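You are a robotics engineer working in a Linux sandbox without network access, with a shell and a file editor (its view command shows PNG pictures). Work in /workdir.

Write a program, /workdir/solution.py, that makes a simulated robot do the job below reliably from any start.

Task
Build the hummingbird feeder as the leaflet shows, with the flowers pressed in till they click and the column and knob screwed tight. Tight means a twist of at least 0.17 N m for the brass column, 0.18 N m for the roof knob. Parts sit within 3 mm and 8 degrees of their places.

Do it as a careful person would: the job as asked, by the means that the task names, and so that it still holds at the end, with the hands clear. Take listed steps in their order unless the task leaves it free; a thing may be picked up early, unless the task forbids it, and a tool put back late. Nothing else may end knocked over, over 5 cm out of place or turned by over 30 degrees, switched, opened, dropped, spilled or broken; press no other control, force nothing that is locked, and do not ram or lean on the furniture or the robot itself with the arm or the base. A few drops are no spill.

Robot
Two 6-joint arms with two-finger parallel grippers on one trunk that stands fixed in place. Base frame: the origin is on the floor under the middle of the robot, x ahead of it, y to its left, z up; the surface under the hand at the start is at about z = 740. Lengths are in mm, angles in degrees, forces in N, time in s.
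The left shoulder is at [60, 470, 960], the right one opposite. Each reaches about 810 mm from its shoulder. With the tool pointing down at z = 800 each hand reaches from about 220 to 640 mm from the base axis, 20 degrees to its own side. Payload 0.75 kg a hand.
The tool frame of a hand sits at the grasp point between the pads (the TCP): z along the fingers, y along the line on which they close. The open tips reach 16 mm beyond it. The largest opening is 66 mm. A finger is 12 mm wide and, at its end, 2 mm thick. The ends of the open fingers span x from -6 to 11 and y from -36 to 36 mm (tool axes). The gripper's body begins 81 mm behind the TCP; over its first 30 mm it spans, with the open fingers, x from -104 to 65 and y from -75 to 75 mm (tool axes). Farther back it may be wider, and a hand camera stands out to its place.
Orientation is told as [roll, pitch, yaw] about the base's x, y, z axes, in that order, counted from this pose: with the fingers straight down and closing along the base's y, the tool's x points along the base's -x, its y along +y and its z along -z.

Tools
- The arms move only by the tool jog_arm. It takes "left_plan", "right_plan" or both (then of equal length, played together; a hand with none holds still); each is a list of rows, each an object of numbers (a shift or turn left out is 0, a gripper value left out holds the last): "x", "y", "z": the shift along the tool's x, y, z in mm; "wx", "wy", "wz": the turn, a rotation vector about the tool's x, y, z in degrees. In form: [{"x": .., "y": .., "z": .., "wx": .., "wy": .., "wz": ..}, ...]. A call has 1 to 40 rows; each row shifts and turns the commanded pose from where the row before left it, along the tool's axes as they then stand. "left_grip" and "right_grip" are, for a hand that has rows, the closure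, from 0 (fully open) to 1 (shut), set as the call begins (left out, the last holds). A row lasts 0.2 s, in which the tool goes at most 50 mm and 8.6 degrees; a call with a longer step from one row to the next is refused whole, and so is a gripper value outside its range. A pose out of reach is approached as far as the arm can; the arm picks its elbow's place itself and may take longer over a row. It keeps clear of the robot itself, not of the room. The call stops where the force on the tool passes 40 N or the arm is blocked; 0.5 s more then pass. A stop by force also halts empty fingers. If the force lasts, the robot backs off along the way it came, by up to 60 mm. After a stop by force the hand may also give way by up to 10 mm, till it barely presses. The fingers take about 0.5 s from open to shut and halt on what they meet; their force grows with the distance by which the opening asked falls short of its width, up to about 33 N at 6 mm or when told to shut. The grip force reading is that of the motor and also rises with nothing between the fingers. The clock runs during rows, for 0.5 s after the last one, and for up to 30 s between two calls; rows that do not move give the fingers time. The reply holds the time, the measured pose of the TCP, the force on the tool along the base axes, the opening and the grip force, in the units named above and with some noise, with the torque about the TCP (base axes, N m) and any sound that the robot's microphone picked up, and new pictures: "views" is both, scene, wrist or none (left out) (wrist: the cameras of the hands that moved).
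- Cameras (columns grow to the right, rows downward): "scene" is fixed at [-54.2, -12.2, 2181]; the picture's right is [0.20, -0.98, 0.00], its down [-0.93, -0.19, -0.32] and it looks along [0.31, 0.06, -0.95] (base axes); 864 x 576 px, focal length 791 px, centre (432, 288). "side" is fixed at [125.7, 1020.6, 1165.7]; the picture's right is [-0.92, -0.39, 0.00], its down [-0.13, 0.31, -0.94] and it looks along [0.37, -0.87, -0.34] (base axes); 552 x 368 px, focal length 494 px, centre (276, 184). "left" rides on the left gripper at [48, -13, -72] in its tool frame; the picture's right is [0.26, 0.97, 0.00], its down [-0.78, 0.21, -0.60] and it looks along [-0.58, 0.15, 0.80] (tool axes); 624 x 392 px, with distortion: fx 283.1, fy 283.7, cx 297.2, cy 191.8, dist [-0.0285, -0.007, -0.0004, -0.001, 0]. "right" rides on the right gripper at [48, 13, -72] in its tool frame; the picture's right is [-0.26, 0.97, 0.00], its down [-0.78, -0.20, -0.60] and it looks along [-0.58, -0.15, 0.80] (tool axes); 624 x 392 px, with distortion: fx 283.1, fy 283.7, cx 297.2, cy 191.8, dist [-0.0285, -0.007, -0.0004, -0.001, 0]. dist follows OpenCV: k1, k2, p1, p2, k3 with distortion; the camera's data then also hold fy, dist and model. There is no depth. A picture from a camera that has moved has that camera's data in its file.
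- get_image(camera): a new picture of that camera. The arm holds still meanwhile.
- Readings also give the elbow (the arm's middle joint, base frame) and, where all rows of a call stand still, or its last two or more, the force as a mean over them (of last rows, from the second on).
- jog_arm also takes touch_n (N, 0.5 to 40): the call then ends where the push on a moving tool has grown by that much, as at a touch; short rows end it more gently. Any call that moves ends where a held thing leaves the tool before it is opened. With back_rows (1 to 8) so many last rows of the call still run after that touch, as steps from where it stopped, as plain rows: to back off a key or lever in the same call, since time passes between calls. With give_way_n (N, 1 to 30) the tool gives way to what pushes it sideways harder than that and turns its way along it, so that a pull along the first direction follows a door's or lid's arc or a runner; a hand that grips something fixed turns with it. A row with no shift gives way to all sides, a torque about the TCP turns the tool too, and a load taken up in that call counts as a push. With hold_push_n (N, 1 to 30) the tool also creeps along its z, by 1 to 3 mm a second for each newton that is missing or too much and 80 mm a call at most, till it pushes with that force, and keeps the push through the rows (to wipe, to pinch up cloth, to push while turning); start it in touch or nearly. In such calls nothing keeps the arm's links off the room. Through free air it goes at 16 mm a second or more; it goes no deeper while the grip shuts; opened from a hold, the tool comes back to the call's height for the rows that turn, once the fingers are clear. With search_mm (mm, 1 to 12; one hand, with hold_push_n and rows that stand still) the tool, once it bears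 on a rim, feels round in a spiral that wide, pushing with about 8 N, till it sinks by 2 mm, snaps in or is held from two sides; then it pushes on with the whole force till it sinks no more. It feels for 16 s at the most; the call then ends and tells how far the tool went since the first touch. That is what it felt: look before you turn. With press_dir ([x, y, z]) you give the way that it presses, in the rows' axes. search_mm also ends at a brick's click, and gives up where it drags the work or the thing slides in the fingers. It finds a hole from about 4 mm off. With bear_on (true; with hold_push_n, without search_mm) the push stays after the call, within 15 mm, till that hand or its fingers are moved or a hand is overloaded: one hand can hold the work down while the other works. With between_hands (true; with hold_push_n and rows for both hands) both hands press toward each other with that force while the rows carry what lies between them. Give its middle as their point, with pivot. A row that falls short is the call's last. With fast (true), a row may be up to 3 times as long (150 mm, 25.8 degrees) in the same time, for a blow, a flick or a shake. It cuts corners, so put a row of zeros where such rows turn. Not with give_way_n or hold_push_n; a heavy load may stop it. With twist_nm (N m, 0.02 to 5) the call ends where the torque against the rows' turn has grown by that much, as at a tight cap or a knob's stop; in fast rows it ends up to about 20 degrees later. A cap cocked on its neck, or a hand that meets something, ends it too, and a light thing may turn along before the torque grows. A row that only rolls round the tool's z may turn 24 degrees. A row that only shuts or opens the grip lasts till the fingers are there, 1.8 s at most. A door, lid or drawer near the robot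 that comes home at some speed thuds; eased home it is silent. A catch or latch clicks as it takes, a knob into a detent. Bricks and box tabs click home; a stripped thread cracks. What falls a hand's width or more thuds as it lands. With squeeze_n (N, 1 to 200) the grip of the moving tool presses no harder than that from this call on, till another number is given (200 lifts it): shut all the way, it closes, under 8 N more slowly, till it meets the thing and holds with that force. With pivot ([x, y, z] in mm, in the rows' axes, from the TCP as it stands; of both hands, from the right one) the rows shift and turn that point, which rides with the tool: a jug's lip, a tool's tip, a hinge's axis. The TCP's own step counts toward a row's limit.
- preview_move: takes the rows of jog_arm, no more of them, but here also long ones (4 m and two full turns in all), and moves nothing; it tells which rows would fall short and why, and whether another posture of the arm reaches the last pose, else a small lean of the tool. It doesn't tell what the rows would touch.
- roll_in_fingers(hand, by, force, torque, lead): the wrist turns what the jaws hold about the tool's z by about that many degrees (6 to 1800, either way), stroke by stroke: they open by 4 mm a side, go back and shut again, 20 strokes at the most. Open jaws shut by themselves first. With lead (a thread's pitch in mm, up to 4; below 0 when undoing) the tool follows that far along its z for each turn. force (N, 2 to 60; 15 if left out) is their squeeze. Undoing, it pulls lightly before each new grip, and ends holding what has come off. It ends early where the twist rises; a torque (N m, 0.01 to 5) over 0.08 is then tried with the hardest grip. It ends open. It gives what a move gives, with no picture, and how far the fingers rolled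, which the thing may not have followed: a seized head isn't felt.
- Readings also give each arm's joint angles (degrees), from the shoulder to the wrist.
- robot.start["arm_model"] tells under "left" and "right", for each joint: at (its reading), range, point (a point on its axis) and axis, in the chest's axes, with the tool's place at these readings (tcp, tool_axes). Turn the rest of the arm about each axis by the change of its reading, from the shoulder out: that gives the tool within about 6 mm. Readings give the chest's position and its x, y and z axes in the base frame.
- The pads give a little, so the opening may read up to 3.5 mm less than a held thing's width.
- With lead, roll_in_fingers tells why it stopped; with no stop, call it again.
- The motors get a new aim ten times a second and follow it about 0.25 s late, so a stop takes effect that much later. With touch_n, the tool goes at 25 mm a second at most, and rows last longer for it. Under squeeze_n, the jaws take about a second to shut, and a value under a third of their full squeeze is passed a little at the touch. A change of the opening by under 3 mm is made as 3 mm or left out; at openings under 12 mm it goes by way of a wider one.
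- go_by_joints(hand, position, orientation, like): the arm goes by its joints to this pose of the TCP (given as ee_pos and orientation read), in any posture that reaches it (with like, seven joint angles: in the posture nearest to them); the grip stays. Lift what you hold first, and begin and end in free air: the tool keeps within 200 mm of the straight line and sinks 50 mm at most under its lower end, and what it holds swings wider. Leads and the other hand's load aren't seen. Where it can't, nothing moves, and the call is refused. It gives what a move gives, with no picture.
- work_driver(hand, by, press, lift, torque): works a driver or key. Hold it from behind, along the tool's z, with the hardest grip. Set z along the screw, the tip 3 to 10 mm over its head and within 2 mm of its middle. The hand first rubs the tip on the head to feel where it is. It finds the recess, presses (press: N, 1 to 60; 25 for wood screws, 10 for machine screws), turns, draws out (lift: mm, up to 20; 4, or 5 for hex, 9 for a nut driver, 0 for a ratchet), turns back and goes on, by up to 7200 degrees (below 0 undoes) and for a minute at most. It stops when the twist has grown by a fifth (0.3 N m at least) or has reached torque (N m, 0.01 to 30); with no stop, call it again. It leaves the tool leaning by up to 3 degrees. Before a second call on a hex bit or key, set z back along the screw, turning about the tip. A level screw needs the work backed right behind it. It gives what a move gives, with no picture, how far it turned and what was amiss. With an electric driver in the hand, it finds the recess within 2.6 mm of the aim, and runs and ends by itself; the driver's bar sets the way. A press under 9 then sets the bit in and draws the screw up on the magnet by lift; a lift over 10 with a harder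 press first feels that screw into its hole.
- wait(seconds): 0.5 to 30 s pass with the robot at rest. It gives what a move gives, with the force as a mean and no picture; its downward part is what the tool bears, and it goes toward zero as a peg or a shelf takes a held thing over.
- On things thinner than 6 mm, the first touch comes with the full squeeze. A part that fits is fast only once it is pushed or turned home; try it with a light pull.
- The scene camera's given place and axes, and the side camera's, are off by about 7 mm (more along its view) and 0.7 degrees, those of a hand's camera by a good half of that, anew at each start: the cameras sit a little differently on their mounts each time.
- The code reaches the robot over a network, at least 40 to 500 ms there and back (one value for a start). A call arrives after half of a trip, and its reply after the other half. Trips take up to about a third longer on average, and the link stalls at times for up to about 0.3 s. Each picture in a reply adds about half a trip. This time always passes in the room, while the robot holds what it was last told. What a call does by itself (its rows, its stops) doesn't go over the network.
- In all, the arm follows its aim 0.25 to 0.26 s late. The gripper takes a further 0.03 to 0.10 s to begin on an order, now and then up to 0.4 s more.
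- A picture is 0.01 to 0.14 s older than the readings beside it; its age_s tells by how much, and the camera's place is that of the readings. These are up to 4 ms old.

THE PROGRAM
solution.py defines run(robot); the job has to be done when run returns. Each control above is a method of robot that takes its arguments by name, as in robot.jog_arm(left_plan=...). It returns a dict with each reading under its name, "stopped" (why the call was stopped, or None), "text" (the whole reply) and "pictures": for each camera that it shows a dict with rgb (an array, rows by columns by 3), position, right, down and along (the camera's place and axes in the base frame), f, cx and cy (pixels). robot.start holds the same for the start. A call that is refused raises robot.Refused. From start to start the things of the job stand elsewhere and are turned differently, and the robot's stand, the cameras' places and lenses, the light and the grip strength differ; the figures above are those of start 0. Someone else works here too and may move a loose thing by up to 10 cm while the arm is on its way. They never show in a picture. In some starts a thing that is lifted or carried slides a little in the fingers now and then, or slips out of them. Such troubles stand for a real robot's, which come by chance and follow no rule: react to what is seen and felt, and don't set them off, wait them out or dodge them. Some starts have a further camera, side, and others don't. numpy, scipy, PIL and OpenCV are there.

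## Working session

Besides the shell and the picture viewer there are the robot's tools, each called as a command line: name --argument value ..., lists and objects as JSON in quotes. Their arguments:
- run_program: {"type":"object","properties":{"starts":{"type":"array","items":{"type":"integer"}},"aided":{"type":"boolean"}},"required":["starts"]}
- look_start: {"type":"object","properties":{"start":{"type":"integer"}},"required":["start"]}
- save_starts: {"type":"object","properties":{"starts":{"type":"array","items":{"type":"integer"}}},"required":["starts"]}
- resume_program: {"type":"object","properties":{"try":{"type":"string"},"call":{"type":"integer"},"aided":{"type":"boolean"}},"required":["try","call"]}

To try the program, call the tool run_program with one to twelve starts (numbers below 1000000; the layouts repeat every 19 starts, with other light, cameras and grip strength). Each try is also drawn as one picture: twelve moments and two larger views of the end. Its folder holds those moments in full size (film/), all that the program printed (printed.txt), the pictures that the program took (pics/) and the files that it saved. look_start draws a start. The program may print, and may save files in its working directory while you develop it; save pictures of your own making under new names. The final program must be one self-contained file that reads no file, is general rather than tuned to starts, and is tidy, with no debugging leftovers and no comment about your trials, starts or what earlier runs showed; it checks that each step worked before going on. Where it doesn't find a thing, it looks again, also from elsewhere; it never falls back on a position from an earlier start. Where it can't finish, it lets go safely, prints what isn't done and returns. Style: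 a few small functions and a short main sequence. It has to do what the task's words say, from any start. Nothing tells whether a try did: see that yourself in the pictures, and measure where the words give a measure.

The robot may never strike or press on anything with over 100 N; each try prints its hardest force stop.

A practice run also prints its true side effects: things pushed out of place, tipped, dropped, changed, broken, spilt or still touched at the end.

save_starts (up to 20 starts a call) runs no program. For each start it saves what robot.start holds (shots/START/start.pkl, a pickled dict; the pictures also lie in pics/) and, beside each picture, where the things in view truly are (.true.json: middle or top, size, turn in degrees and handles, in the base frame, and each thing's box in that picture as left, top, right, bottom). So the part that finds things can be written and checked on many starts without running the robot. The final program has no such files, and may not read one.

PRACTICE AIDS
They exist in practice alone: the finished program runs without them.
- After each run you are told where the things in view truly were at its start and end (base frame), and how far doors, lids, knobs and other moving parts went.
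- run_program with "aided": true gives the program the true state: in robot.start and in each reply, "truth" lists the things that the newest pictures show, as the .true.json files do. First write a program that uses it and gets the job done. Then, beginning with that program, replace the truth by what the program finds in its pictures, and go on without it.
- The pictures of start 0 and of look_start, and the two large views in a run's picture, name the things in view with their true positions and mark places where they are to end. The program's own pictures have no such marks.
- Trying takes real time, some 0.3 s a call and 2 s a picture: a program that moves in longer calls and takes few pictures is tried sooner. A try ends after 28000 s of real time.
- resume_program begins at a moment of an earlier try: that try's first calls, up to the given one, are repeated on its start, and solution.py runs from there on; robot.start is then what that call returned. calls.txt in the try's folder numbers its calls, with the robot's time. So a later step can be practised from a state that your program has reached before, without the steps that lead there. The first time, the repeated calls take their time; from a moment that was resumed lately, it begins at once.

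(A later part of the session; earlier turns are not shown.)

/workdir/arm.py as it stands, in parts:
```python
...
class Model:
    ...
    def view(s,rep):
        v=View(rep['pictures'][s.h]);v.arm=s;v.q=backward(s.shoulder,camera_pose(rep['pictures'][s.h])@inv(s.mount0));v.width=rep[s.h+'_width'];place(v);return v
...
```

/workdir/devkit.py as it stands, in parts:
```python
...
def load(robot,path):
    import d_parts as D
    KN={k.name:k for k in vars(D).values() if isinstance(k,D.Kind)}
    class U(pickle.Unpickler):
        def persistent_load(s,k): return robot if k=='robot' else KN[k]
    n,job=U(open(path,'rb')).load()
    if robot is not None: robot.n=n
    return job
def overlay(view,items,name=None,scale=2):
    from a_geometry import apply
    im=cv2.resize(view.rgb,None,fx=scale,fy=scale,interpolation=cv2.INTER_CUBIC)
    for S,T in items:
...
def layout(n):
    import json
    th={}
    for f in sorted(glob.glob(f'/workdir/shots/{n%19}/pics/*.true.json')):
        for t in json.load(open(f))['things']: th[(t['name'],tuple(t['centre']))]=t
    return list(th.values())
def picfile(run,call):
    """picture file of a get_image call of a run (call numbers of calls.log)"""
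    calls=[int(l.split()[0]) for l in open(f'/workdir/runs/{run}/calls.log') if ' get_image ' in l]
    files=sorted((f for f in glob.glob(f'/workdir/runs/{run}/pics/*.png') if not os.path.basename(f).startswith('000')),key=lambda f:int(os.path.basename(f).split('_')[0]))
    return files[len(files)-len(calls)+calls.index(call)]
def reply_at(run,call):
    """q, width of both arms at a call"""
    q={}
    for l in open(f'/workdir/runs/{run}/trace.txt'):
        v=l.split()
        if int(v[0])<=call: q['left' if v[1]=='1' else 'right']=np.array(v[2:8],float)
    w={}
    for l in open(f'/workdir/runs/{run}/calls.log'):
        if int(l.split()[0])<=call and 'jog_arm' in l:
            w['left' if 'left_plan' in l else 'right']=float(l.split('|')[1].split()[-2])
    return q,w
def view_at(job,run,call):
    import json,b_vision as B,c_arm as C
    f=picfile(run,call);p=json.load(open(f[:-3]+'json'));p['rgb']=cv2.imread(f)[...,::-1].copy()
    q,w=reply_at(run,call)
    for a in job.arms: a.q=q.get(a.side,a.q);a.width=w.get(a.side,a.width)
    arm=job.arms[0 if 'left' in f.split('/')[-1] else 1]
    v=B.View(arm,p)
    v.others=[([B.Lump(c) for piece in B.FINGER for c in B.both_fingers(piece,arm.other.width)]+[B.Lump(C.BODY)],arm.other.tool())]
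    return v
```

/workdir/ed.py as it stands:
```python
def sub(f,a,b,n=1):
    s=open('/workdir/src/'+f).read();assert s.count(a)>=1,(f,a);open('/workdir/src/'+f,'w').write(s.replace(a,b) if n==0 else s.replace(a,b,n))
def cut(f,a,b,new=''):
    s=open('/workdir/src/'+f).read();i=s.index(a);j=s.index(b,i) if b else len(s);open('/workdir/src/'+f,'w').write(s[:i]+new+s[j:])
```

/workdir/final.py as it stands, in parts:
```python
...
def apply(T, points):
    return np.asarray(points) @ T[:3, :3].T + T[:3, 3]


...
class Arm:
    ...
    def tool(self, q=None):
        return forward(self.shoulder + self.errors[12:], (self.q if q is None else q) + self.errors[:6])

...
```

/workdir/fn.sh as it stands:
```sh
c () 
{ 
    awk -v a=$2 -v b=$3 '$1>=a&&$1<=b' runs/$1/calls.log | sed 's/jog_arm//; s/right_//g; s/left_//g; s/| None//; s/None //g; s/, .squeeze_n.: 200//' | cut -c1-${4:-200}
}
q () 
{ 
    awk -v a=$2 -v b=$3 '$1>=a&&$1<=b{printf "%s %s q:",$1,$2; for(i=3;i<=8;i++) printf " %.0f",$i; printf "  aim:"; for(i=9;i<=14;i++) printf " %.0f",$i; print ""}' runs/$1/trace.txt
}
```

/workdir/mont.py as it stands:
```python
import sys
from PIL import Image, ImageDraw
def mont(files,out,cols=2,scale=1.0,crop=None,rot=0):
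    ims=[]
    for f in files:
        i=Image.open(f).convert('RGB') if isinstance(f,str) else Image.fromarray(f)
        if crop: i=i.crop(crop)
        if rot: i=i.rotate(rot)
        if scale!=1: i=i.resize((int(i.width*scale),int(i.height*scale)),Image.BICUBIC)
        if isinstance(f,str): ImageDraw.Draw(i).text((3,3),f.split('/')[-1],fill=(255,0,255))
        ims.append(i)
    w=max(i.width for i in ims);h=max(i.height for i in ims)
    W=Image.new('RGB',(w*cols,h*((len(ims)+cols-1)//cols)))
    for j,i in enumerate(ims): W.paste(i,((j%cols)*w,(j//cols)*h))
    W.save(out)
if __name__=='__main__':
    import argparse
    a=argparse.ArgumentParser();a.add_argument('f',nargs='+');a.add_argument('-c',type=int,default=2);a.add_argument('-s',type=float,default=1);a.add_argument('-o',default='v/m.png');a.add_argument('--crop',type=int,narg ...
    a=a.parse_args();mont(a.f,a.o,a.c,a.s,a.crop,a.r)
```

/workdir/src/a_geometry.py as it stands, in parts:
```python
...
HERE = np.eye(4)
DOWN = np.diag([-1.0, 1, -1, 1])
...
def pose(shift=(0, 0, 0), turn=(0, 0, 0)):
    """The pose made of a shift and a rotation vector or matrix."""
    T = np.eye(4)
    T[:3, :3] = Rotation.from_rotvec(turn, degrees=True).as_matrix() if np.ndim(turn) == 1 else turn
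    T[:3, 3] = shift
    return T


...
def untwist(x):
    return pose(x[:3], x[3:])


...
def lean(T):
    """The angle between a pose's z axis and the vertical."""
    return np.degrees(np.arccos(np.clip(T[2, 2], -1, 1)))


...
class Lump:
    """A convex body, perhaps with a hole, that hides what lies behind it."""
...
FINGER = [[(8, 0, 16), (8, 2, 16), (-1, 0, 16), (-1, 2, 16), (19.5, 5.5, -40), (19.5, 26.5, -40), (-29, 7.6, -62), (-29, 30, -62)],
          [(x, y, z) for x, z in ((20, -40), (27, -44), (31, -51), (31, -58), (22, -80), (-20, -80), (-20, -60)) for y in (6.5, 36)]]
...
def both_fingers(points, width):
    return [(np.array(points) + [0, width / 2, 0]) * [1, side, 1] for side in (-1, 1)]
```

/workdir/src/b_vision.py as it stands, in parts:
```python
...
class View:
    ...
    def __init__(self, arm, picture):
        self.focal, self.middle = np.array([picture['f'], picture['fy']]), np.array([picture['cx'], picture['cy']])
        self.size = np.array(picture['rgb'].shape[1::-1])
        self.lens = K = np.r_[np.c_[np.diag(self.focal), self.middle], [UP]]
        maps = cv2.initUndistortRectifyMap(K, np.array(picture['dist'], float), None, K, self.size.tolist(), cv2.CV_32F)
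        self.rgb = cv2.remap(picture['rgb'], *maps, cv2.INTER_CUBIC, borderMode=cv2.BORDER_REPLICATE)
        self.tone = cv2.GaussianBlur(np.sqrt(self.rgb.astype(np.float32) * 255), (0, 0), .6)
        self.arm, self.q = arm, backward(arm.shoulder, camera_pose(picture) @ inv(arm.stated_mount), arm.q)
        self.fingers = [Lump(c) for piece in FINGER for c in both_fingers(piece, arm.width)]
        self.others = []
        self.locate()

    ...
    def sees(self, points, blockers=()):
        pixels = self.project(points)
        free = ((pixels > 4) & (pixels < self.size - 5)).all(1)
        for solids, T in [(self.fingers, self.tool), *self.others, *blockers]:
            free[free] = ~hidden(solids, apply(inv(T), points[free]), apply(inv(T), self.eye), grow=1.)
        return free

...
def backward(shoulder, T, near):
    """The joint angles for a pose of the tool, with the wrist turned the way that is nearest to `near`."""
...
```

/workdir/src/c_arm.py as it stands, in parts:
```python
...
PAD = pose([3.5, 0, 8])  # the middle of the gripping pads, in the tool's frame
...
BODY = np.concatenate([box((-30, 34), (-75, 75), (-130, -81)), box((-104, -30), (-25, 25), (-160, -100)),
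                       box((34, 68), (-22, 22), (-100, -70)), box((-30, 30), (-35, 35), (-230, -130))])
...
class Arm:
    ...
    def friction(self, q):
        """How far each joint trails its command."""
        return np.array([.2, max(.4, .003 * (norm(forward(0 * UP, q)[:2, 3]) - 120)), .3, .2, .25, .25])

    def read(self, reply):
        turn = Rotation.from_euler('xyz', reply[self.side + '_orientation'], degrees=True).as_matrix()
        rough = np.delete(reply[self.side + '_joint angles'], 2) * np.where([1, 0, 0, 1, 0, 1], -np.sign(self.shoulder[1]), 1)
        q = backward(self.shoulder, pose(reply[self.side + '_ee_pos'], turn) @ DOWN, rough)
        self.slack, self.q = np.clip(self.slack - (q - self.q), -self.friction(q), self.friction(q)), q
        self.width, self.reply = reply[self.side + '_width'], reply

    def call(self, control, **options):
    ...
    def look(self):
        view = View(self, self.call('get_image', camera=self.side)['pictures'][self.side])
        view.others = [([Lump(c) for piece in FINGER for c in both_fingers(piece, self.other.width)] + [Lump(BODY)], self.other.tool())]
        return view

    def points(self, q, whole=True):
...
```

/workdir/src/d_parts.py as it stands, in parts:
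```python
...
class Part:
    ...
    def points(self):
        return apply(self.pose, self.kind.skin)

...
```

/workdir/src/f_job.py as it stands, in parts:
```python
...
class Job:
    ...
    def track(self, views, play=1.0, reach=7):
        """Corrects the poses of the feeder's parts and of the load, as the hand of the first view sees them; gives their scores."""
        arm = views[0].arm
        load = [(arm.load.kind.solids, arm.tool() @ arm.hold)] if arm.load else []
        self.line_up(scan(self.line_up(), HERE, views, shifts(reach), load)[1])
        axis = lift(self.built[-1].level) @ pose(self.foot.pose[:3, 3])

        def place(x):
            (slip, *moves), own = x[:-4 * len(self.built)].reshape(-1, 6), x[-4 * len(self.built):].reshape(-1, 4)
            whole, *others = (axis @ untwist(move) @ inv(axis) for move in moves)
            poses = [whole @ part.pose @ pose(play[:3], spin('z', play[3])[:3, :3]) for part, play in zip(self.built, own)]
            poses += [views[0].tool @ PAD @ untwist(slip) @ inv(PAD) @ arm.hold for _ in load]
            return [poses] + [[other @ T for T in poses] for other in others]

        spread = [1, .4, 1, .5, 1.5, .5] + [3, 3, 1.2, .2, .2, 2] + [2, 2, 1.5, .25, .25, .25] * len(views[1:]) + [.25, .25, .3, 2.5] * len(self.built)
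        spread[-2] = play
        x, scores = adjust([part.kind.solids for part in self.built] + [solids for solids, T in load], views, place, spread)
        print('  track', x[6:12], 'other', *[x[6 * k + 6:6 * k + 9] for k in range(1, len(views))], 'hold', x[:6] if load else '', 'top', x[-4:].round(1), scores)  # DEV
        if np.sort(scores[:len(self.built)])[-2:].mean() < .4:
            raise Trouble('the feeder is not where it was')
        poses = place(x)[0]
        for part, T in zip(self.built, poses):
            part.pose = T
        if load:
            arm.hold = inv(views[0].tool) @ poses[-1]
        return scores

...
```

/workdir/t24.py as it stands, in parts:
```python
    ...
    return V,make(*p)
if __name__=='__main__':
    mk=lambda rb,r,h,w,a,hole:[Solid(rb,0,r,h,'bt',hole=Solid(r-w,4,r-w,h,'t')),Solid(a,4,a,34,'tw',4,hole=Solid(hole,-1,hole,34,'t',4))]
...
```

View /workdir/v/m.png

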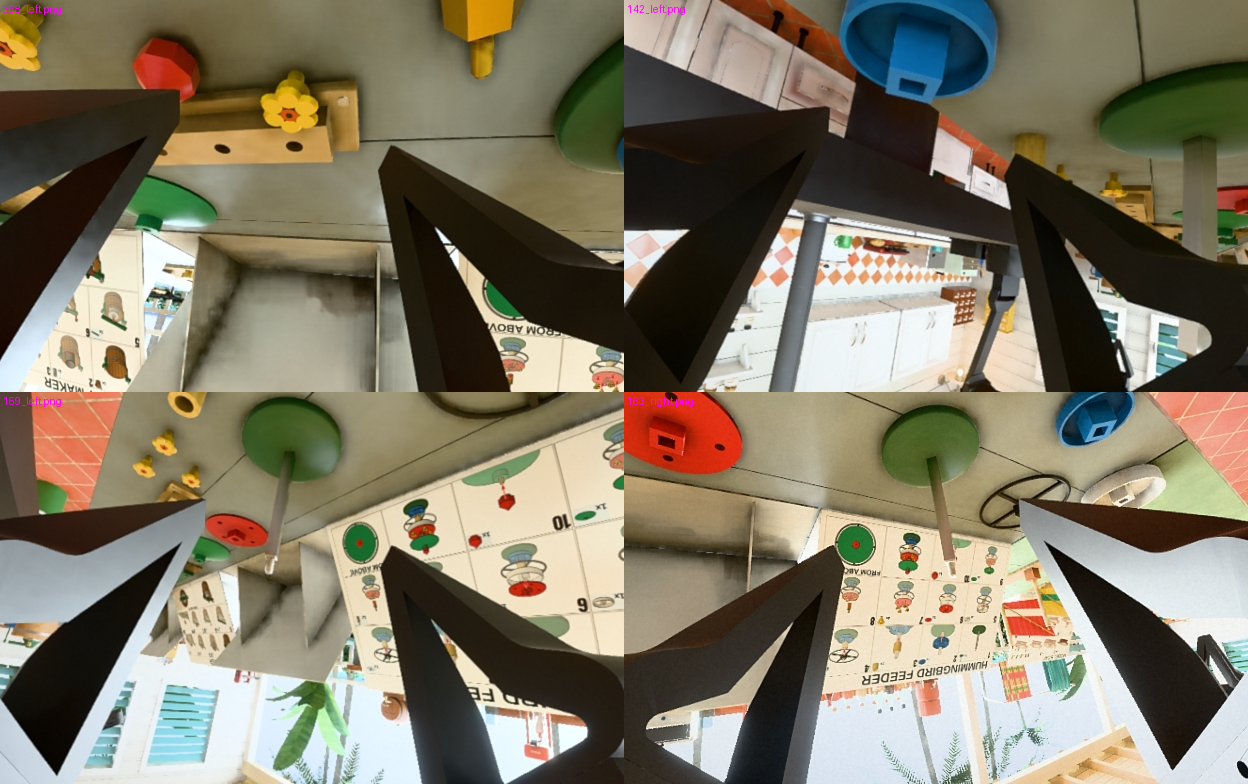

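```bash
cd /workdir && cat > t30.py <<'E'
from devkit import *
from h_build import *
def near(run,state,calls):
    job=load(None,f'runs/{run}/state_{state}.pkl')
    for call in calls:
        q,w=reply_at(run,call)
        side=[l.split()[1] for l in open(f'runs/{run}/trace.txt') if int(l.split()[0])==call][0]
        arm=job.arms[0 if side=='1' else 1];arm.q=q[arm.side];arm.width=w[arm.side];arm.load=None
        T=arm.tool();P=arm.points(arm.q)
        print(run,call,arm.side,'pad',(T@PAD)[:3,3].round(1),'lowest body',apply(T,BODY)[:,2].min().round(1))
        for name,pts in [('clutter',job.clutter)]+[(p.kind.name,p.points()) for p in job.loose+job.built]:
            d,i=cKDTree(P).query(pts)
            if d.min()<35: print('   ',name,d.min().round(1),'thing pt',pts[d.argmin()].round(),'in tool',apply(inv(T),pts[d.argmin()]).round())
if __name__=='__main__':
    near(sys.argv[1],sys.argv[2],[int(a) for a in sys.argv[3:]])
E
python t30.py 044_start33 1 125 126; python t30.py 044_start12 6 335 341; python - <<'E'
from devkit import *
for n in (33,12):
    for t in layout(n): print(n,t['name'],t.get('centre'),t.get('size'),t.get('yaw'),t.get('tilt'))
E
```

```text
044_start33 125 left pad [313.  248.3 784. ] lowest body 793.2
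    ant moat 2.6 thing pt [298. 259. 775.] in tool [  6. -18.  18.]
044_start33 126 left pad [310.  246.1 781.8] lowest body 790.0
    ant moat 1.3 thing pt [298. 259. 775.] in tool [  7. -18.  13.]
044_start12 335 left pad [381.9 -78.8 765.7] lowest body 807.1
    clutter 7.8 thing pt [404. -66. 764.] in tool [-9. 21. 16.]
    knob 28.6 thing pt [ 364. -127.  759.] in tool [  3. -51.  17.]
    flower 5.0 thing pt [383. -95. 766.] in tool [ -3. -14.  11.]
    perch ring 23.7 thing pt [363.  40. 829.] in tool [ 36.  99. -80.]
044_start12 341 left pad [382.4 -78.7 765.2] lowest body 806.7
    clutter 7.3 thing pt [404. -66. 764.] in tool [-9. 21. 15.]
    knob 28.6 thing pt [ 364. -127.  759.] in tool [  3. -51.  16.]
    flower 4.8 thing pt [371. -90. 765.] in tool [  9. -15.   5.]
    perch ring 23.3 thing pt [363.  40. 829.] in tool [ 37.  98. -80.]
33 feeder foot [463.0, 15.0, 824.0] [120.0, 120.0, 169.0] -84.0 0
33 ant moat [301.0, 249.0, 757.0] [80.0, 80.0, 34.0] -141.0 0
33 bamboo spacer [302.0, 86.0, 757.0] [30.0, 30.0, 34.0] 85.0 0
33 perch ring [461.0, 322.0, 750.0] [156.0, 156.0, 20.0] -96.0 0
33 nectar basin [500.0, 159.0, 754.0] [122.0, 122.0, 28.0] -90.0 0
33 feeder cover [495.0, -159.0, 750.0] [126.0, 126.0, 20.0] -100.0 0
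33 feeder roof [488.0, -317.0, 757.0] [136.0, 136.0, 34.0] -90.0 0
33 feeder flower [388.0, 133.0, 753.0] [28.0, 28.0, 27.0] 148.0 0
33 feeder flower [308.0, -2.0, 753.0] [28.0, 28.0, 27.0] -108.0 0
33 feeder flower [357.0, -40.0, 753.0] [28.0, 28.0, 27.0] 173.0 0
33 feeder flower [301.0, -74.0, 753.0] [28.0, 28.0, 27.0] -50.0 0
33 brass column [384.0, -436.0, 757.0] [25.0, 25.0, 84.0] 90.0 83
33 roof knob [296.0, -382.0, 755.0] [29.0, 29.0, 30.0] -106.0 0
33 shaft cap [385.0, -491.0, 758.0] [22.0, 22.0, 20.0] -90.0 0
33 hummingbird feeder leaflet [679.0, 217.0, 873.0] [420.0, 193.0, 265.0] -90.0 0
33 crab trap leaflet [681.0, -207.0, 873.0] [420.0, 193.0, 265.0] 90.0 0
12 feeder foot [508.0, 54.0, 824.0] [120.0, 120.0, 169.0] -107.0 0
12 ant moat [354.0, 95.0, 757.0] [80.0, 80.0, 34.0] 73.0 0
12 bamboo spacer [376.0, 310.0, 757.0] [30.0, 30.0, 34.0] 172.0 0
12 perch ring [528.0, 377.0, 750.0] [156.0, 156.0, 20.0] -90.0 0
12 nectar basin [530.0, 215.0, 754.0] [122.0, 122.0, 28.0] -86.0 0
12 feeder cover [529.0, -110.0, 750.0] [126.0, 126.0, 20.0] 176.0 0
12 feeder roof [540.0, -277.0, 757.0] [136.0, 136.0, 34.0] -102.0 0
12 feeder flower [388.0, -80.0, 753.0] [28.0, 28.0, 27.0] 110.0 0
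12 feeder flower [347.0, -269.0, 753.0] [28.0, 28.0, 27.0] -124.0 0
12 feeder flower [336.0, -195.0, 753.0] [28.0, 28.0, 27.0] 16.0 0
12 feeder flower [354.0, -379.0, 753.0] [28.0, 28.0, 27.0] 64.0 0
12 brass column [347.0, -9.0, 751.0] [25.0, 25.0, 84.0] 16.0 93
12 roof knob [369.0, -139.0, 755.0] [29.0, 29.0, 30.0] -136.0 0
12 shaft cap [435.0, -441.0, 758.0] [22.0, 22.0, 20.0] -90.0 0
12 crab trap leaflet [731.0, -157.0, 873.0] [420.0, 193.0, 265.0] 90.0 0
12 steel thumb nut [435.0, -511.0, 757.0] [29.0, 25.0, 18.0] -90.0 0
```

```bash
cd /workdir && cat >> fn.sh <<'E'
qq () 
{ 
    awk -v a=$2 -v b=$3 '$1>=a&&$1<=b{printf "%s %s q:",$1,$2; for(i=3;i<=8;i++) printf " %.2f",$i; printf "  lead:"; for(i=9;i<=14;i++) printf " %.2f",$i-$(i-6); printf "  F"; for(i=15;i<=17;i++) printf " %.0f",$i; print ""}' runs/$1/trace.txt
}
E
source fn.sh; qq 044_start33 117 126; qq 044_start12 329 342
```

```text
117 1 q: -15.56 29.99 107.19 -34.29 76.20 147.94  lead: 0.09 0.68 0.15 0.45 -0.24 -0.15  F 1 -1 2
119 1 q: -19.00 34.72 110.91 -36.77 70.03 150.26  lead: -0.08 0.80 0.45 0.06 -0.55 -0.12  F 2 -1 2
120 1 q: -19.01 34.74 111.01 -36.85 70.25 150.28  lead: 0.23 -0.01 -0.07 0.27 -0.43 -0.45  F -1 0 -0
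121 1 q: -18.91 34.77 110.96 -36.83 70.28 149.98  lead: 0.20 -0.84 -0.27 0.31 -0.72 -0.48  F -1 0 -2
122 1 q: -18.85 34.32 110.92 -36.89 70.00 150.04  lead: -0.05 -1.21 -0.44 0.36 -0.52 -0.47  F -1 0 -2
123 1 q: -18.90 33.58 110.84 -36.89 69.98 149.89  lead: -0.12 -0.96 -0.53 0.40 -0.15 -0.35  F -0 0 -3
124 1 q: -20.08 33.44 111.04 -38.05 68.74 150.21  lead: 0.06 0.89 0.53 0.29 -0.78 0.23  F 3 0 4
125 1 q: -20.05 33.44 111.34 -38.51 68.63 150.49  lead: 0.31 1.62 0.63 1.01 -0.81 0.18  F 6 -0 11
126 1 q: -20.11 33.60 112.23 -39.94 67.86 150.59  lead: -1.05 3.42 0.95 1.33 -2.11 0.93  F -0 -0 2
329 1 q: -66.75 48.11 64.83 21.95 46.93 -50.43  lead: 0.12 0.52 0.78 0.28 -0.66 -0.26  F 0 -0 2
331 1 q: -64.93 54.87 59.57 21.27 46.21 -48.47  lead: 0.13 0.73 -0.46 -0.55 -0.49 0.28  F -3 7 2
332 1 q: -64.85 55.08 58.00 20.33 46.48 -48.12  lead: -0.09 -1.57 0.58 0.04 -0.36 -0.19  F -1 4 -2
333 1 q: -64.90 54.67 58.36 20.55 46.29 -48.12  lead: -0.21 -2.42 0.87 0.17 -0.44 -0.30  F 4 -11 -3
334 1 q: -64.53 55.57 57.02 20.70 46.20 -47.85  lead: 0.00 0.09 0.39 0.06 -0.54 -0.26  F -5 9 1
335 1 q: -64.20 57.74 54.65 20.41 46.65 -47.76  lead: 0.07 0.46 0.24 0.08 -1.09 0.13  F -13 20 9
336 1 q: -64.24 57.79 54.52 20.49 46.81 -47.84  lead: -0.34 0.38 0.69 -0.04 -0.97 0.25  F -5 8 6
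337 1 q: -64.14 57.76 54.60 20.23 46.70 -47.32  lead: -0.14 -0.16 0.60 0.35 -1.50 -0.24  F -9 14 8
338 1 q: -64.18 57.75 54.71 20.47 46.45 -48.24  lead: -0.38 0.00 0.38 0.32 -1.41 0.48  F -8 15 6
339 1 q: -64.18 57.76 54.69 20.47 46.46 -48.07  lead: -0.23 0.19 0.39 0.29 -1.40 0.79  F -11 18 9
340 1 q: -64.25 57.83 54.57 20.64 46.67 -47.61  lead: -0.24 0.03 0.61 0.08 -1.38 0.70  F -7 14 5
341 1 q: -64.18 57.85 54.52 20.45 46.72 -47.32  lead: -0.10 -1.00 0.64 0.18 -1.72 0.24  F -6 8 8
342 1 q: -63.82 57.78 54.56 20.41 47.46 -47.50  lead: -0.46 -0.93 0.60 0.22 -2.46 0.42  F -3 3 6
```

```bash
cd /workdir && awk '/checkpoint 10 /,/checkpoint 11 /' runs/044_start13/log.txt | grep -v -E "^   (press|stroke|drag)|^  track" | cut -c1-170 | head -50; for r in 10 15 19; do echo "=== $r"; grep -m1 -B6 -A8 "^TROUBLE" runs/044_start$r/log.txt | cut -c1-200; done
```

```text
== checkpoint 10 call 2484 t 3595
  plan column right tilt 65 final [353. 133. 909.] cost 138 here 119
  seen [-0.76  0.02  0.88 -0.25 -0.02  0.01] 0.78 0.67
  jog: right stopped in row 3 (right hand): the force on the tool passed its limit at 40 N (the readings are from after the stop); the commanded pose is now the measured 
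Trouble: the right hand was stopped: stopped in row 3 (right hand): the force on the tool passed its limit at 40 N (the readings are from after the stop); the commanded p
TROUBLE at call 2496
  found feeder [352.2  133.18 740.14] 1.0 0.56
  as expected? 0.56 [328.82 -53.63 754.19]
  plan column right tilt 65 final [353. 131. 907.] cost 177 here 159
  seen [-1.17  0.41  0.57  0.19  0.04  0.32] 0.77 0.72
  jog: right stopped in row 3 (right hand): the force on the tool passed its limit at 40 N (the readings are from after the stop); the commanded pose is now the measured 
Trouble: the right hand was stopped: stopped in row 3 (right hand): the force on the tool passed its limit at 40 N (the readings are from after the stop); the commanded p
TROUBLE at call 2528
  found feeder [352.43 132.77 740.25] 0.0 0.54
  as expected? 0.7 [329.27 -53.68 753.77]
  plan column right tilt -70 final [354. 131. 907.] cost 166 here 147
  seen [-0.99 -0.65 -1.14 -0.37  0.3   0.03] 0.7 0.78
Trouble: something keeps the fingers from the column
TROUBLE at call 2561
  jog: right stopped in row 1 (right hand): the force on the tool passed its limit at 43 N (the readings are from after the stop); the commanded pose is now the measured 
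Trouble: the right hand was stopped: stopped in row 1 (right hand): the force on the tool passed its limit at 43 N (the readings are from after the stop); the commanded p
TROUBLE at call 2565
  found feeder [352.19 132.8  740.22] -0.0 0.55
  as expected? 0.71 [329.27 -53.66 753.9 ]
  plan column right tilt 90 RELAY [ 507. -149.  751.] cost 182 here 124
  seen [-1.17  0.15  0.5   0.05  0.33  0.06] 0.64 0.75
  gripped 24.2 [2.04 0.93 5.58]
  hold [1.8  0.55 1.08 0.75 0.35 0.26] 0.63 24.2
  set down [ 1.37  0.74  2.06 -0.05 -0.1   0.34] [-6.9, -5.0, 2.7]
  plan column right tilt 55 final [353. 131. 907.] cost 15 here 2
  seen [-1.33 -0.8  -0.04  0.17  0.3  -0.04] 0.66 0.74
  gripped 24.2 [1.75 0.39 1.5 ]
  hold [ 2.84  0.19 -1.57  0.02  1.    0.78] 0.6 24.2
   peck [-0.5 -0.4 -6.2] [2.4, 3.5, -0.1]
  lowered 1 [ 0.09  1.02  2.94  0.34  0.23 -0.21] [2.2, 4.6, 2.1]
  top 0.6 0.68 -0.2
== checkpoint 11 call 2643 t 3997
=== 10
== checkpoint 4 call 487 t 724
  plan basin left tilt 15 final [396.  81. 854.] cost 36 here 33
  seen [-1.06  1.39  0.   -0.19 -0.05  0.57] 0.87 0.61
  gripped 25.2 [ 0.06 -0.31 -1.67]
  rebase left [ 1.3 -1.7  1.9 -0.1 -0.9  0.8]
Trouble: no free way for the left hand
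TROUBLE at call 497
  hold [ 1.15  0.52 -2.18  0.81  0.3  -0.19] 0.5 25.2
  set down [ 2.56 -0.48  2.14 -0.06 -0.44  0.13] [-6.0, 4.9, 6.9]
  found feeder [395.96  79.55 740.21] -1.0 0.6
  track [ 1.53 -1.    0.24 -0.    0.37  1.19] other [-1.39  2.49 -1.48] hold  top [-0.1 -0.1  0.8  0. ] [0.69 0.72 0.   0.76]
  rebase left [-0.3  0.7 -0.6  1.8  0.5 -1.3]
  as expected? 0.84 [487.92 247.68 740.29]
  plan basin left tilt 0 final [397.  79. 854.] cost 0 here 0
  seen [-1.24  0.91 -0.3  -0.09  0.14  0.33] 0.9 0.69
=== 15
   press [-1.07 -1.19 -4.32] [3.4, 3.8, 27.0]
   press [-1.07 -1.19 -4.72] [3.5, 4.2, 27.4]
== checkpoint 7 call 415 t 890
  plan flower right tilt 10 final [415. -35. 875.] cost 2 here 0
  rebase left [-0.2  2.  -1.3 -0.9  0.7  0.8]
Trouble: no free way for the left hand
TROUBLE at call 415
  rebase right [-0.1  1.5 -3.4  0.5  1.6 -0.2]
  rebase left [ 0.  -1.8  0.6  0.1 -0.7 -0.4]
  found feeder [384.7  -65.14 740.64] -0.0 0.59
  track [ 0.22 -0.72  0.17  0.05  0.27 -0.01] other [-0.29  1.93  0.77] hold  top [-0.3  0.   0.8 -0.8] [0.65 0.75 0.   0.65 0.25 0.73]
  as expected? 0.65 [ 480.83 -289.11  739.62]
  plan flower right tilt 10 final [416. -36. 876.] cost 2 here 0
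  seen [-0.93 -0.66  0.22 -0.   -0.01 -0.89] 0.68 0.38
  gripped 26.2 [-0.29 -0.24 -0.33]
=== 19
   peck [ 0.3  2.1 -0.9] [-0.5  1.8 -9.7] [4.2, 7.3, 3.3]
  lowered 1 [ 0.29  1.03  1.37  0.39 -0.07 -0.05] [3.7, 7.7, 8.7]
  jog: right right hand out of reach, approached as far as the arm can: row 1 (row 1: the arm can't take that pose from this posture; short by 0.0 mm and 3.0 degrees)
  track [ 0.62  0.42  0.5   0.08 -0.2  -0.81] other [ 1.47 -2.38 -2.4 ] hold  top [-0.4 -0.1 -0.3 -1. ] [0.43 0.   0.   0.57 0.3  0.74]
  top 0.74 0.1 -0.0
Trouble: the cover does not sit at its place
TROUBLE at call 390
  rebase right [ 0.   0.  -7.4  1.2  6.  -1.5]
  rebase right [ 1.9 -0.   0.7 -2.3 -0.   2.6]
  found feeder [379.48  66.36 740.09] 0.0 0.56
  track [ 1.53 -2.06 -1.57  0.06 -0.04 -0.29] other [-0.51  3.18 -0.02] hold  top [ 0.2 -0.   0.9 -1.1] [0.72 0.83 0.   0.75 0.32]
  as expected? 0.52 [379.46  65.96 874.03]
  plan cover left tilt 0 final [379.  66. 874.] cost 11 here 2
  seen [-0.48 -2.11 -1.24  0.06  0.23  0.07] 0.75 0.39
  gripped 25.4 [-0.26 -0.16 -1.03]
```

```bash
cd /workdir && python t30.py 044_start13 10 2495 2496 2561; source fn.sh; c 044_start13 2488 2496 150;  c 044_start13 2556 2565 150; python - <<'E'
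from devkit import *
from mont import mont
calls=[int(l.split()[0]) for l in open('runs/044_start13/calls.log') if ' get_image ' in l and 2484<int(l.split()[0])<2600]
print(calls)
mont([picfile('044_start13',calls[0]),picfile('044_start19',389),picfile('044_start19',390),picfile('044_start13',calls[3])],'v/m.png',2,1)
for t in layout(13): print(t['name'],t.get('centre'),t.get('size'),t.get('yaw'),t.get('tilt'))
E
```

```text
044_start13 2495 right pad [328.6 -87.3 767.9] lowest body 813.2
    clutter 1.7 thing pt [350. -86. 764.] in tool [ 3. 21. 12.]
    column 5.7 thing pt [317. -86. 756.] in tool [ -1. -11.  19.]
044_start13 2496 right pad [328.3 -81.6 763.7] lowest body 808.0
    clutter 2.9 thing pt [350. -86. 764.] in tool [ 0. 22.  6.]
    column 5.8 thing pt [317. -86. 756.] in tool [ -4. -11.  13.]
044_start13 2561 right pad [327.  -81.8 761.2] lowest body 808.5
    clutter 1.4 thing pt [350. -96. 767.] in tool [ 12. -24.  -2.]
    column 4.0 thing pt [339. -87. 756.] in tool [  9. -12.  11.]
2488 3620.6 get_image {'camera': 'right'}  | taken
2489 3622.0  {'plan': 2, 'grip': 0.5151515151515151} | [313.7, -108.3, 759.7] [-0.1, 24.3, -88.0] [-3.0, -3.4, 2.3] [-0.04, 0.11, 0.06] 32.0 0.0  
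2490 3622.9  {'plan': 1} | [314.6, -101.8, 761.4] [0.3, 24.5, -86.9] [-1.5, -0.8, -0.7] [-0.01, 0.07, 0.01] 32.0 0.0  
2491 3623.7  {'plan': 1} | [316.1, -100.7, 765.1] [0.9, 24.7, -86.5] [-1.9, -1.0, -4.7] [0.05, -0.1, -0.06] 32.0 0.1  
2492 3624.6  {'plan': 1} | [317.6, -98.0, 772.8] [1.0, 25.3, -86.3] [-1.5, -0.8, -4.4] [0.03, -0.16, -0.07] 32.0 0.1  
2493 3625.4  {'plan': 1} | [318.1, -97.8, 773.7] [1.0, 25.4, -86.3] [-0.4, 0.7, -3.7] [-0.02, -0.04, -0.02] 32.0 0.0  
2494 3626.5  {'plan': 2} | [318.8, -89.5, 768.2] [1.9, 26.2, -86.2] [-3.4, -3.9, 2.6] [-0.03, 0.04, 0.05] 32.0 0.1  
2495 3627.4  {'plan': 1} | [319.0, -90.9, 766.2] [1.5, 26.1, -86.5] [-4.1, -4.3, 2.3] [0.01, -0.13, 0.01] 32.0 0.0  
2496 3629.2  {'plan': 3} | [318.4, -85.2, 761.9] [1.3, 26.5, -86.5] [-3.9, -3.5, 6.6] [-0.05, -0.34, -0.24] 31.2 0.1 | stopped in row 3 (right hand): 
2556 3821.2 get_image {'camera': 'right'}  | taken
2557 3822.6  {'plan': 2, 'grip': 0.5151515151515151} | [317.6, -88.2, 775.3] [-1.6, -19.9, 88.8] [-3.1, -4.4, 2.8] [-0.1, 0.08, 0.02] 32.5 0.2  
2558 3823.5  {'plan': 1} | [318.7, -86.5, 775.2] [-1.9, -20.5, 89.0] [-0.3, 0.0, -2.5] [-0.04, 0.03, 0.01] 32.5 0.0  
2559 3824.5  {'plan': 2} | [318.4, -83.4, 765.4] [-1.7, -20.5, 88.8] [-2.9, -4.3, 2.0] [-0.03, 0.12, 0.05] 32.5 0.0  
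2560 3825.4  {'plan': 1} | [318.5, -80.9, 766.4] [-2.1, -20.5, 89.3] [-1.9, -2.8, -2.7] [0.07, -0.09, -0.08] 32.5 0.0  
2561 3826.6  {'plan': 3} | [319.6, -78.4, 763.6] [-2.1, -20.9, 88.9] [-14.1, -25.9, 26.3] [-0.46, -0.42, -0.4] 31.2 0.0  
2562 3827.5  {'plan': 1, 'grip': 0.0} | [330.3, 417.9, 1017.1] [-1.5, 0.0, -7.6] [0.1, -0.6, 0.0] [0.01, -0.01, -0.01] 66.0 0.1  
2563 3828.6  {'plan': 2} | [328.9, 418.2, 1027.2] [-1.5, 0.8, -7.7] [-0.9, -1.3, -4.6] [-0.01, -0.21, 0.04] 66.0 0.1  
2564 3829.4  {'plan': 1, 'grip': 0.0} | [329.3, 418.2, 1028.0] [-1.5, 0.8, -7.7] [-0.4, 0.3, -3.8] [-0.01, -0.17, -0.01] 66.0 0.0  
2565 3830.3  {'plan': 1, 'grip': 0.37575757575757573} | [317.5, -76.8, 763.9] [-1.3, -21.0, 88.2] [-0.1, -2.0, -0.4] [0.07, -0.03, -0.05] 39.3 0.4 | s
[2488, 2505, 2508, 2511, 2513, 2515, 2518, 2520, 2522, 2524, 2537, 2540, 2543, 2545, 2547, 2550, 2552, 2554, 2556, 2574, 2577, 2580, 2582, 2584, 2587, 2589, 2591, 2593]
feeder foot [445.0, 67.0, 824.0] [120.0, 120.0, 169.0] -92.0 0
ant moat [354.0, 249.0, 757.0] [80.0, 80.0, 34.0] -116.0 0
bamboo spacer [308.0, 32.0, 757.0] [30.0, 30.0, 34.0] -57.0 0
perch ring [452.0, 437.0, 750.0] [156.0, 156.0, 20.0] 105.0 0
nectar basin [485.0, 218.0, 754.0] [122.0, 122.0, 28.0] -91.0 0
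feeder cover [484.0, -91.0, 750.0] [126.0, 126.0, 20.0] -94.0 0
feeder roof [485.0, -274.0, 757.0] [136.0, 136.0, 34.0] 91.0 0
feeder flower [374.0, -29.0, 753.0] [28.0, 28.0, 27.0] 94.0 0
feeder flower [293.0, 120.0, 753.0] [28.0, 28.0, 27.0] -70.0 0
feeder flower [278.0, -217.0, 753.0] [28.0, 28.0, 27.0] -177.0 0
feeder flower [280.0, -134.0, 753.0] [28.0, 28.0, 27.0] 53.0 0
brass column [328.0, -99.0, 751.0] [25.0, 25.0, 84.0] -91.0 93
roof knob [316.0, -414.0, 755.0] [29.0, 29.0, 30.0] -74.0 0
shaft cap [385.0, -441.0, 758.0] [22.0, 22.0, 20.0] -90.0 0
crab trap leaflet [681.0, -157.0, 873.0] [420.0, 193.0, 265.0] 90.0 0
steel thumb nut [385.0, -511.0, 757.0] [29.0, 25.0, 18.0] -90.0 0
```

View /workdir/v/m.png

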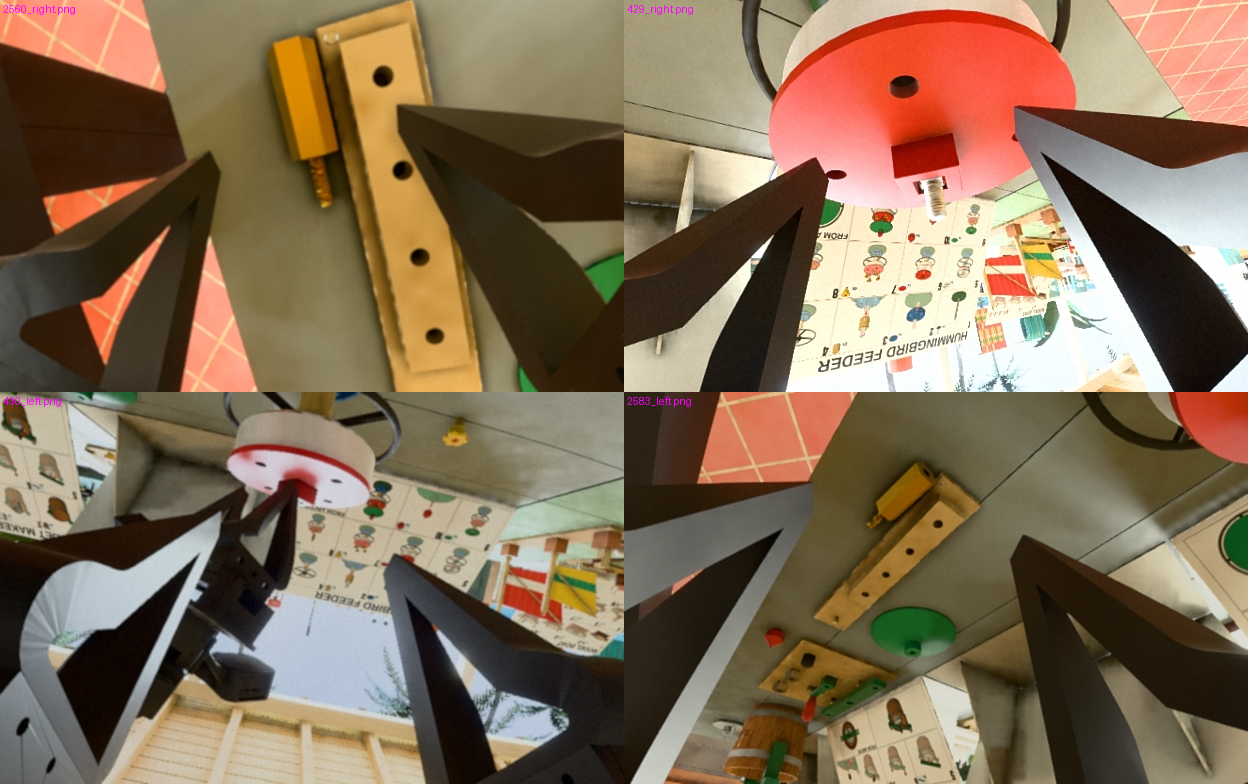

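```bash
cd /workdir && cp -r src old/src_044 && python - <<'E'
from ed import *
# --- creep: pictures update the readings
sub('c_arm.py',"""        q = backward(self.shoulder, pose(reply[self.side + '_ee_pos'], turn) @ DOWN, rough)
        self.slack, self.q = np.clip(self.slack - (q - self.q), -self.friction(q), self.friction(q)), q
        self.width, self.reply = reply[self.side + '_width'], reply
""","""        self.note_joints(backward(self.shoulder, pose(reply[self.side + '_ee_pos'], turn) @ DOWN, rough))
        self.width, self.reply = reply[self.side + '_width'], reply

    def note_joints(self, q):
        self.slack, self.q = np.clip(self.slack - (q - self.q), -self.friction(q), self.friction(q)), q
""")
sub('c_arm.py',"""        view.others = [([Lump(c) for piece in FINGER for c in both_fingers(piece, self.other.width)] + [Lump(BODY)], self.other.tool())]
        return view
""","""        view.other_hand = finger_lumps(self.other.width) + [Lump(BODY)], self.other.tool()
        self.note_joints(view.q)
        return view
""")
sub('a_geometry.py',"""    return [(np.array(points) + [0, width / 2, 0]) * [1, side, 1] for side in (-1, 1)]
""","""    return [(np.array(points) + [0, width / 2, 0]) * [1, side, 1] for side in (-1, 1)]


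def finger_lumps(width):
    return [Lump(corners) for piece in FINGER for corners in both_fingers(piece, width)]
""")
sub('b_vision.py',"""        self.fingers = [Lump(c) for piece in FINGER for c in both_fingers(piece, arm.width)]
        self.others = []
""","""        self.fingers, self.other_hand = finger_lumps(arm.width), ([], HERE)  # a hand is its shape and its pose
""")
sub('b_vision.py',"*self.others, *blockers","self.other_hand, *blockers")
sub('f_job.py',"""        load = [(arm.load.kind.solids, arm.tool() @ arm.hold)] if arm.load else []
""","""        load = [(arm.load.kind.solids, views[0].tool @ arm.hold)] if arm.load else []
        tools = [view.tool if view.arm is arm else view.other_hand[1] for view in views]
""")
sub('f_job.py',"""            poses += [views[0].tool @ PAD @ untwist(slip) @ inv(PAD) @ arm.hold for _ in load]
            return [poses] + [[other @ T for T in poses] for other in others]
""","""            holds = [PAD @ untwist(slip) @ inv(PAD) @ arm.hold for _ in load]
            return [[other @ T for T in poses + [tool @ hold for hold in holds]] for other, tool in zip([HERE] + others, tools)]
""")
s=open('devkit.py').read()
s=s.replace("    v.others=[([B.Lump(c) for piece in B.FINGER for c in B.both_fingers(piece,arm.other.width)]+[B.Lump(C.BODY)],arm.other.tool())]","    v.other_hand=(B.finger_lumps(arm.other.width)+[B.Lump(C.BODY)],arm.other.tool())")
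s=s.replace("    if robot is not None: robot.n=n\n","""    if robot is not None: robot.n=n
    for v in list(getattr(job,'views',None) or [])+list(getattr(job,'shots',None) or []):
        if hasattr(v,'others'): v.other_hand=v.others[0]
    for p in job.loose+job.built: p.handle=None
""")
open('devkit.py','w').write(s)
E
cat > t31.py <<'E'
# re-run track on the saved shots of the last insertion, with and without the creep fix
from devkit import *
from h_build import *
import io,contextlib
for f in sys.argv[1:]:
  for fix in (0,1):
    job=load(None,f);V=job.shots;arm=V[0].arm
    if len(V)!=3 or V[1].arm is arm: break
    part=job.built.pop();arm.load=part;arm.q=V[0].q
    if not fix:
        for v in V[1:]: v.other_hand=(v.other_hand[0],V[0].tool)
    o=io.StringIO()
    with contextlib.redirect_stdout(o):
        job.track(V);sc=job.track(V)
    H=V[0].tool@arm.hold
    print(f[9:],part.kind.name,fix,(H[:3,3]-job.built[-1].pose[:3,3]).round(2),round(lean(H),1),sc.round(2))
E
python t31.py runs/044_start{6,9,13,8}/state_5.pkl runs/044_start10/state_2.pkl
```

```text
start6/state_5.pkl basin 0 [  1.74  -3.31 100.11] 0.5 [0.75 0.   0.   0.8  0.45]
start6/state_5.pkl basin 1 [ 2.27 -0.83 99.56] 0.4 [0.73 0.   0.   0.81 0.68]
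start9/state_5.pkl basin 0 [  0.4    0.5  104.41] 0.5 [0.7  0.   0.   0.76 0.58]
start9/state_5.pkl basin 1 [  1.11   2.17 103.71] 0.5 [0.71 0.   0.   0.76 0.73]
start13/state_5.pkl basin 0 [ -0.75   5.37 102.07] 0.1 [0.56 0.4  0.   0.55 0.39]
start13/state_5.pkl basin 1 [ -1.15   6.51 104.07] 0.1 [0.54 0.38 0.   0.55 0.55]
start8/state_5.pkl basin 0 [  2.72   0.18 101.36] 0.1 [0.77 0.   0.   0.83 0.41]
start8/state_5.pkl basin 1 [  1.33   1.69 101.52] 0.1 [0.78 0.   0.   0.83 0.67]
start10/state_2.pkl ant moat 0 [-10.28  -8.06 186.83] 1.8 [0.6 0.7]
start10/state_2.pkl ant moat 1 [ -9.04  -8.04 183.95] 1.9 [0.62 0.79]
```

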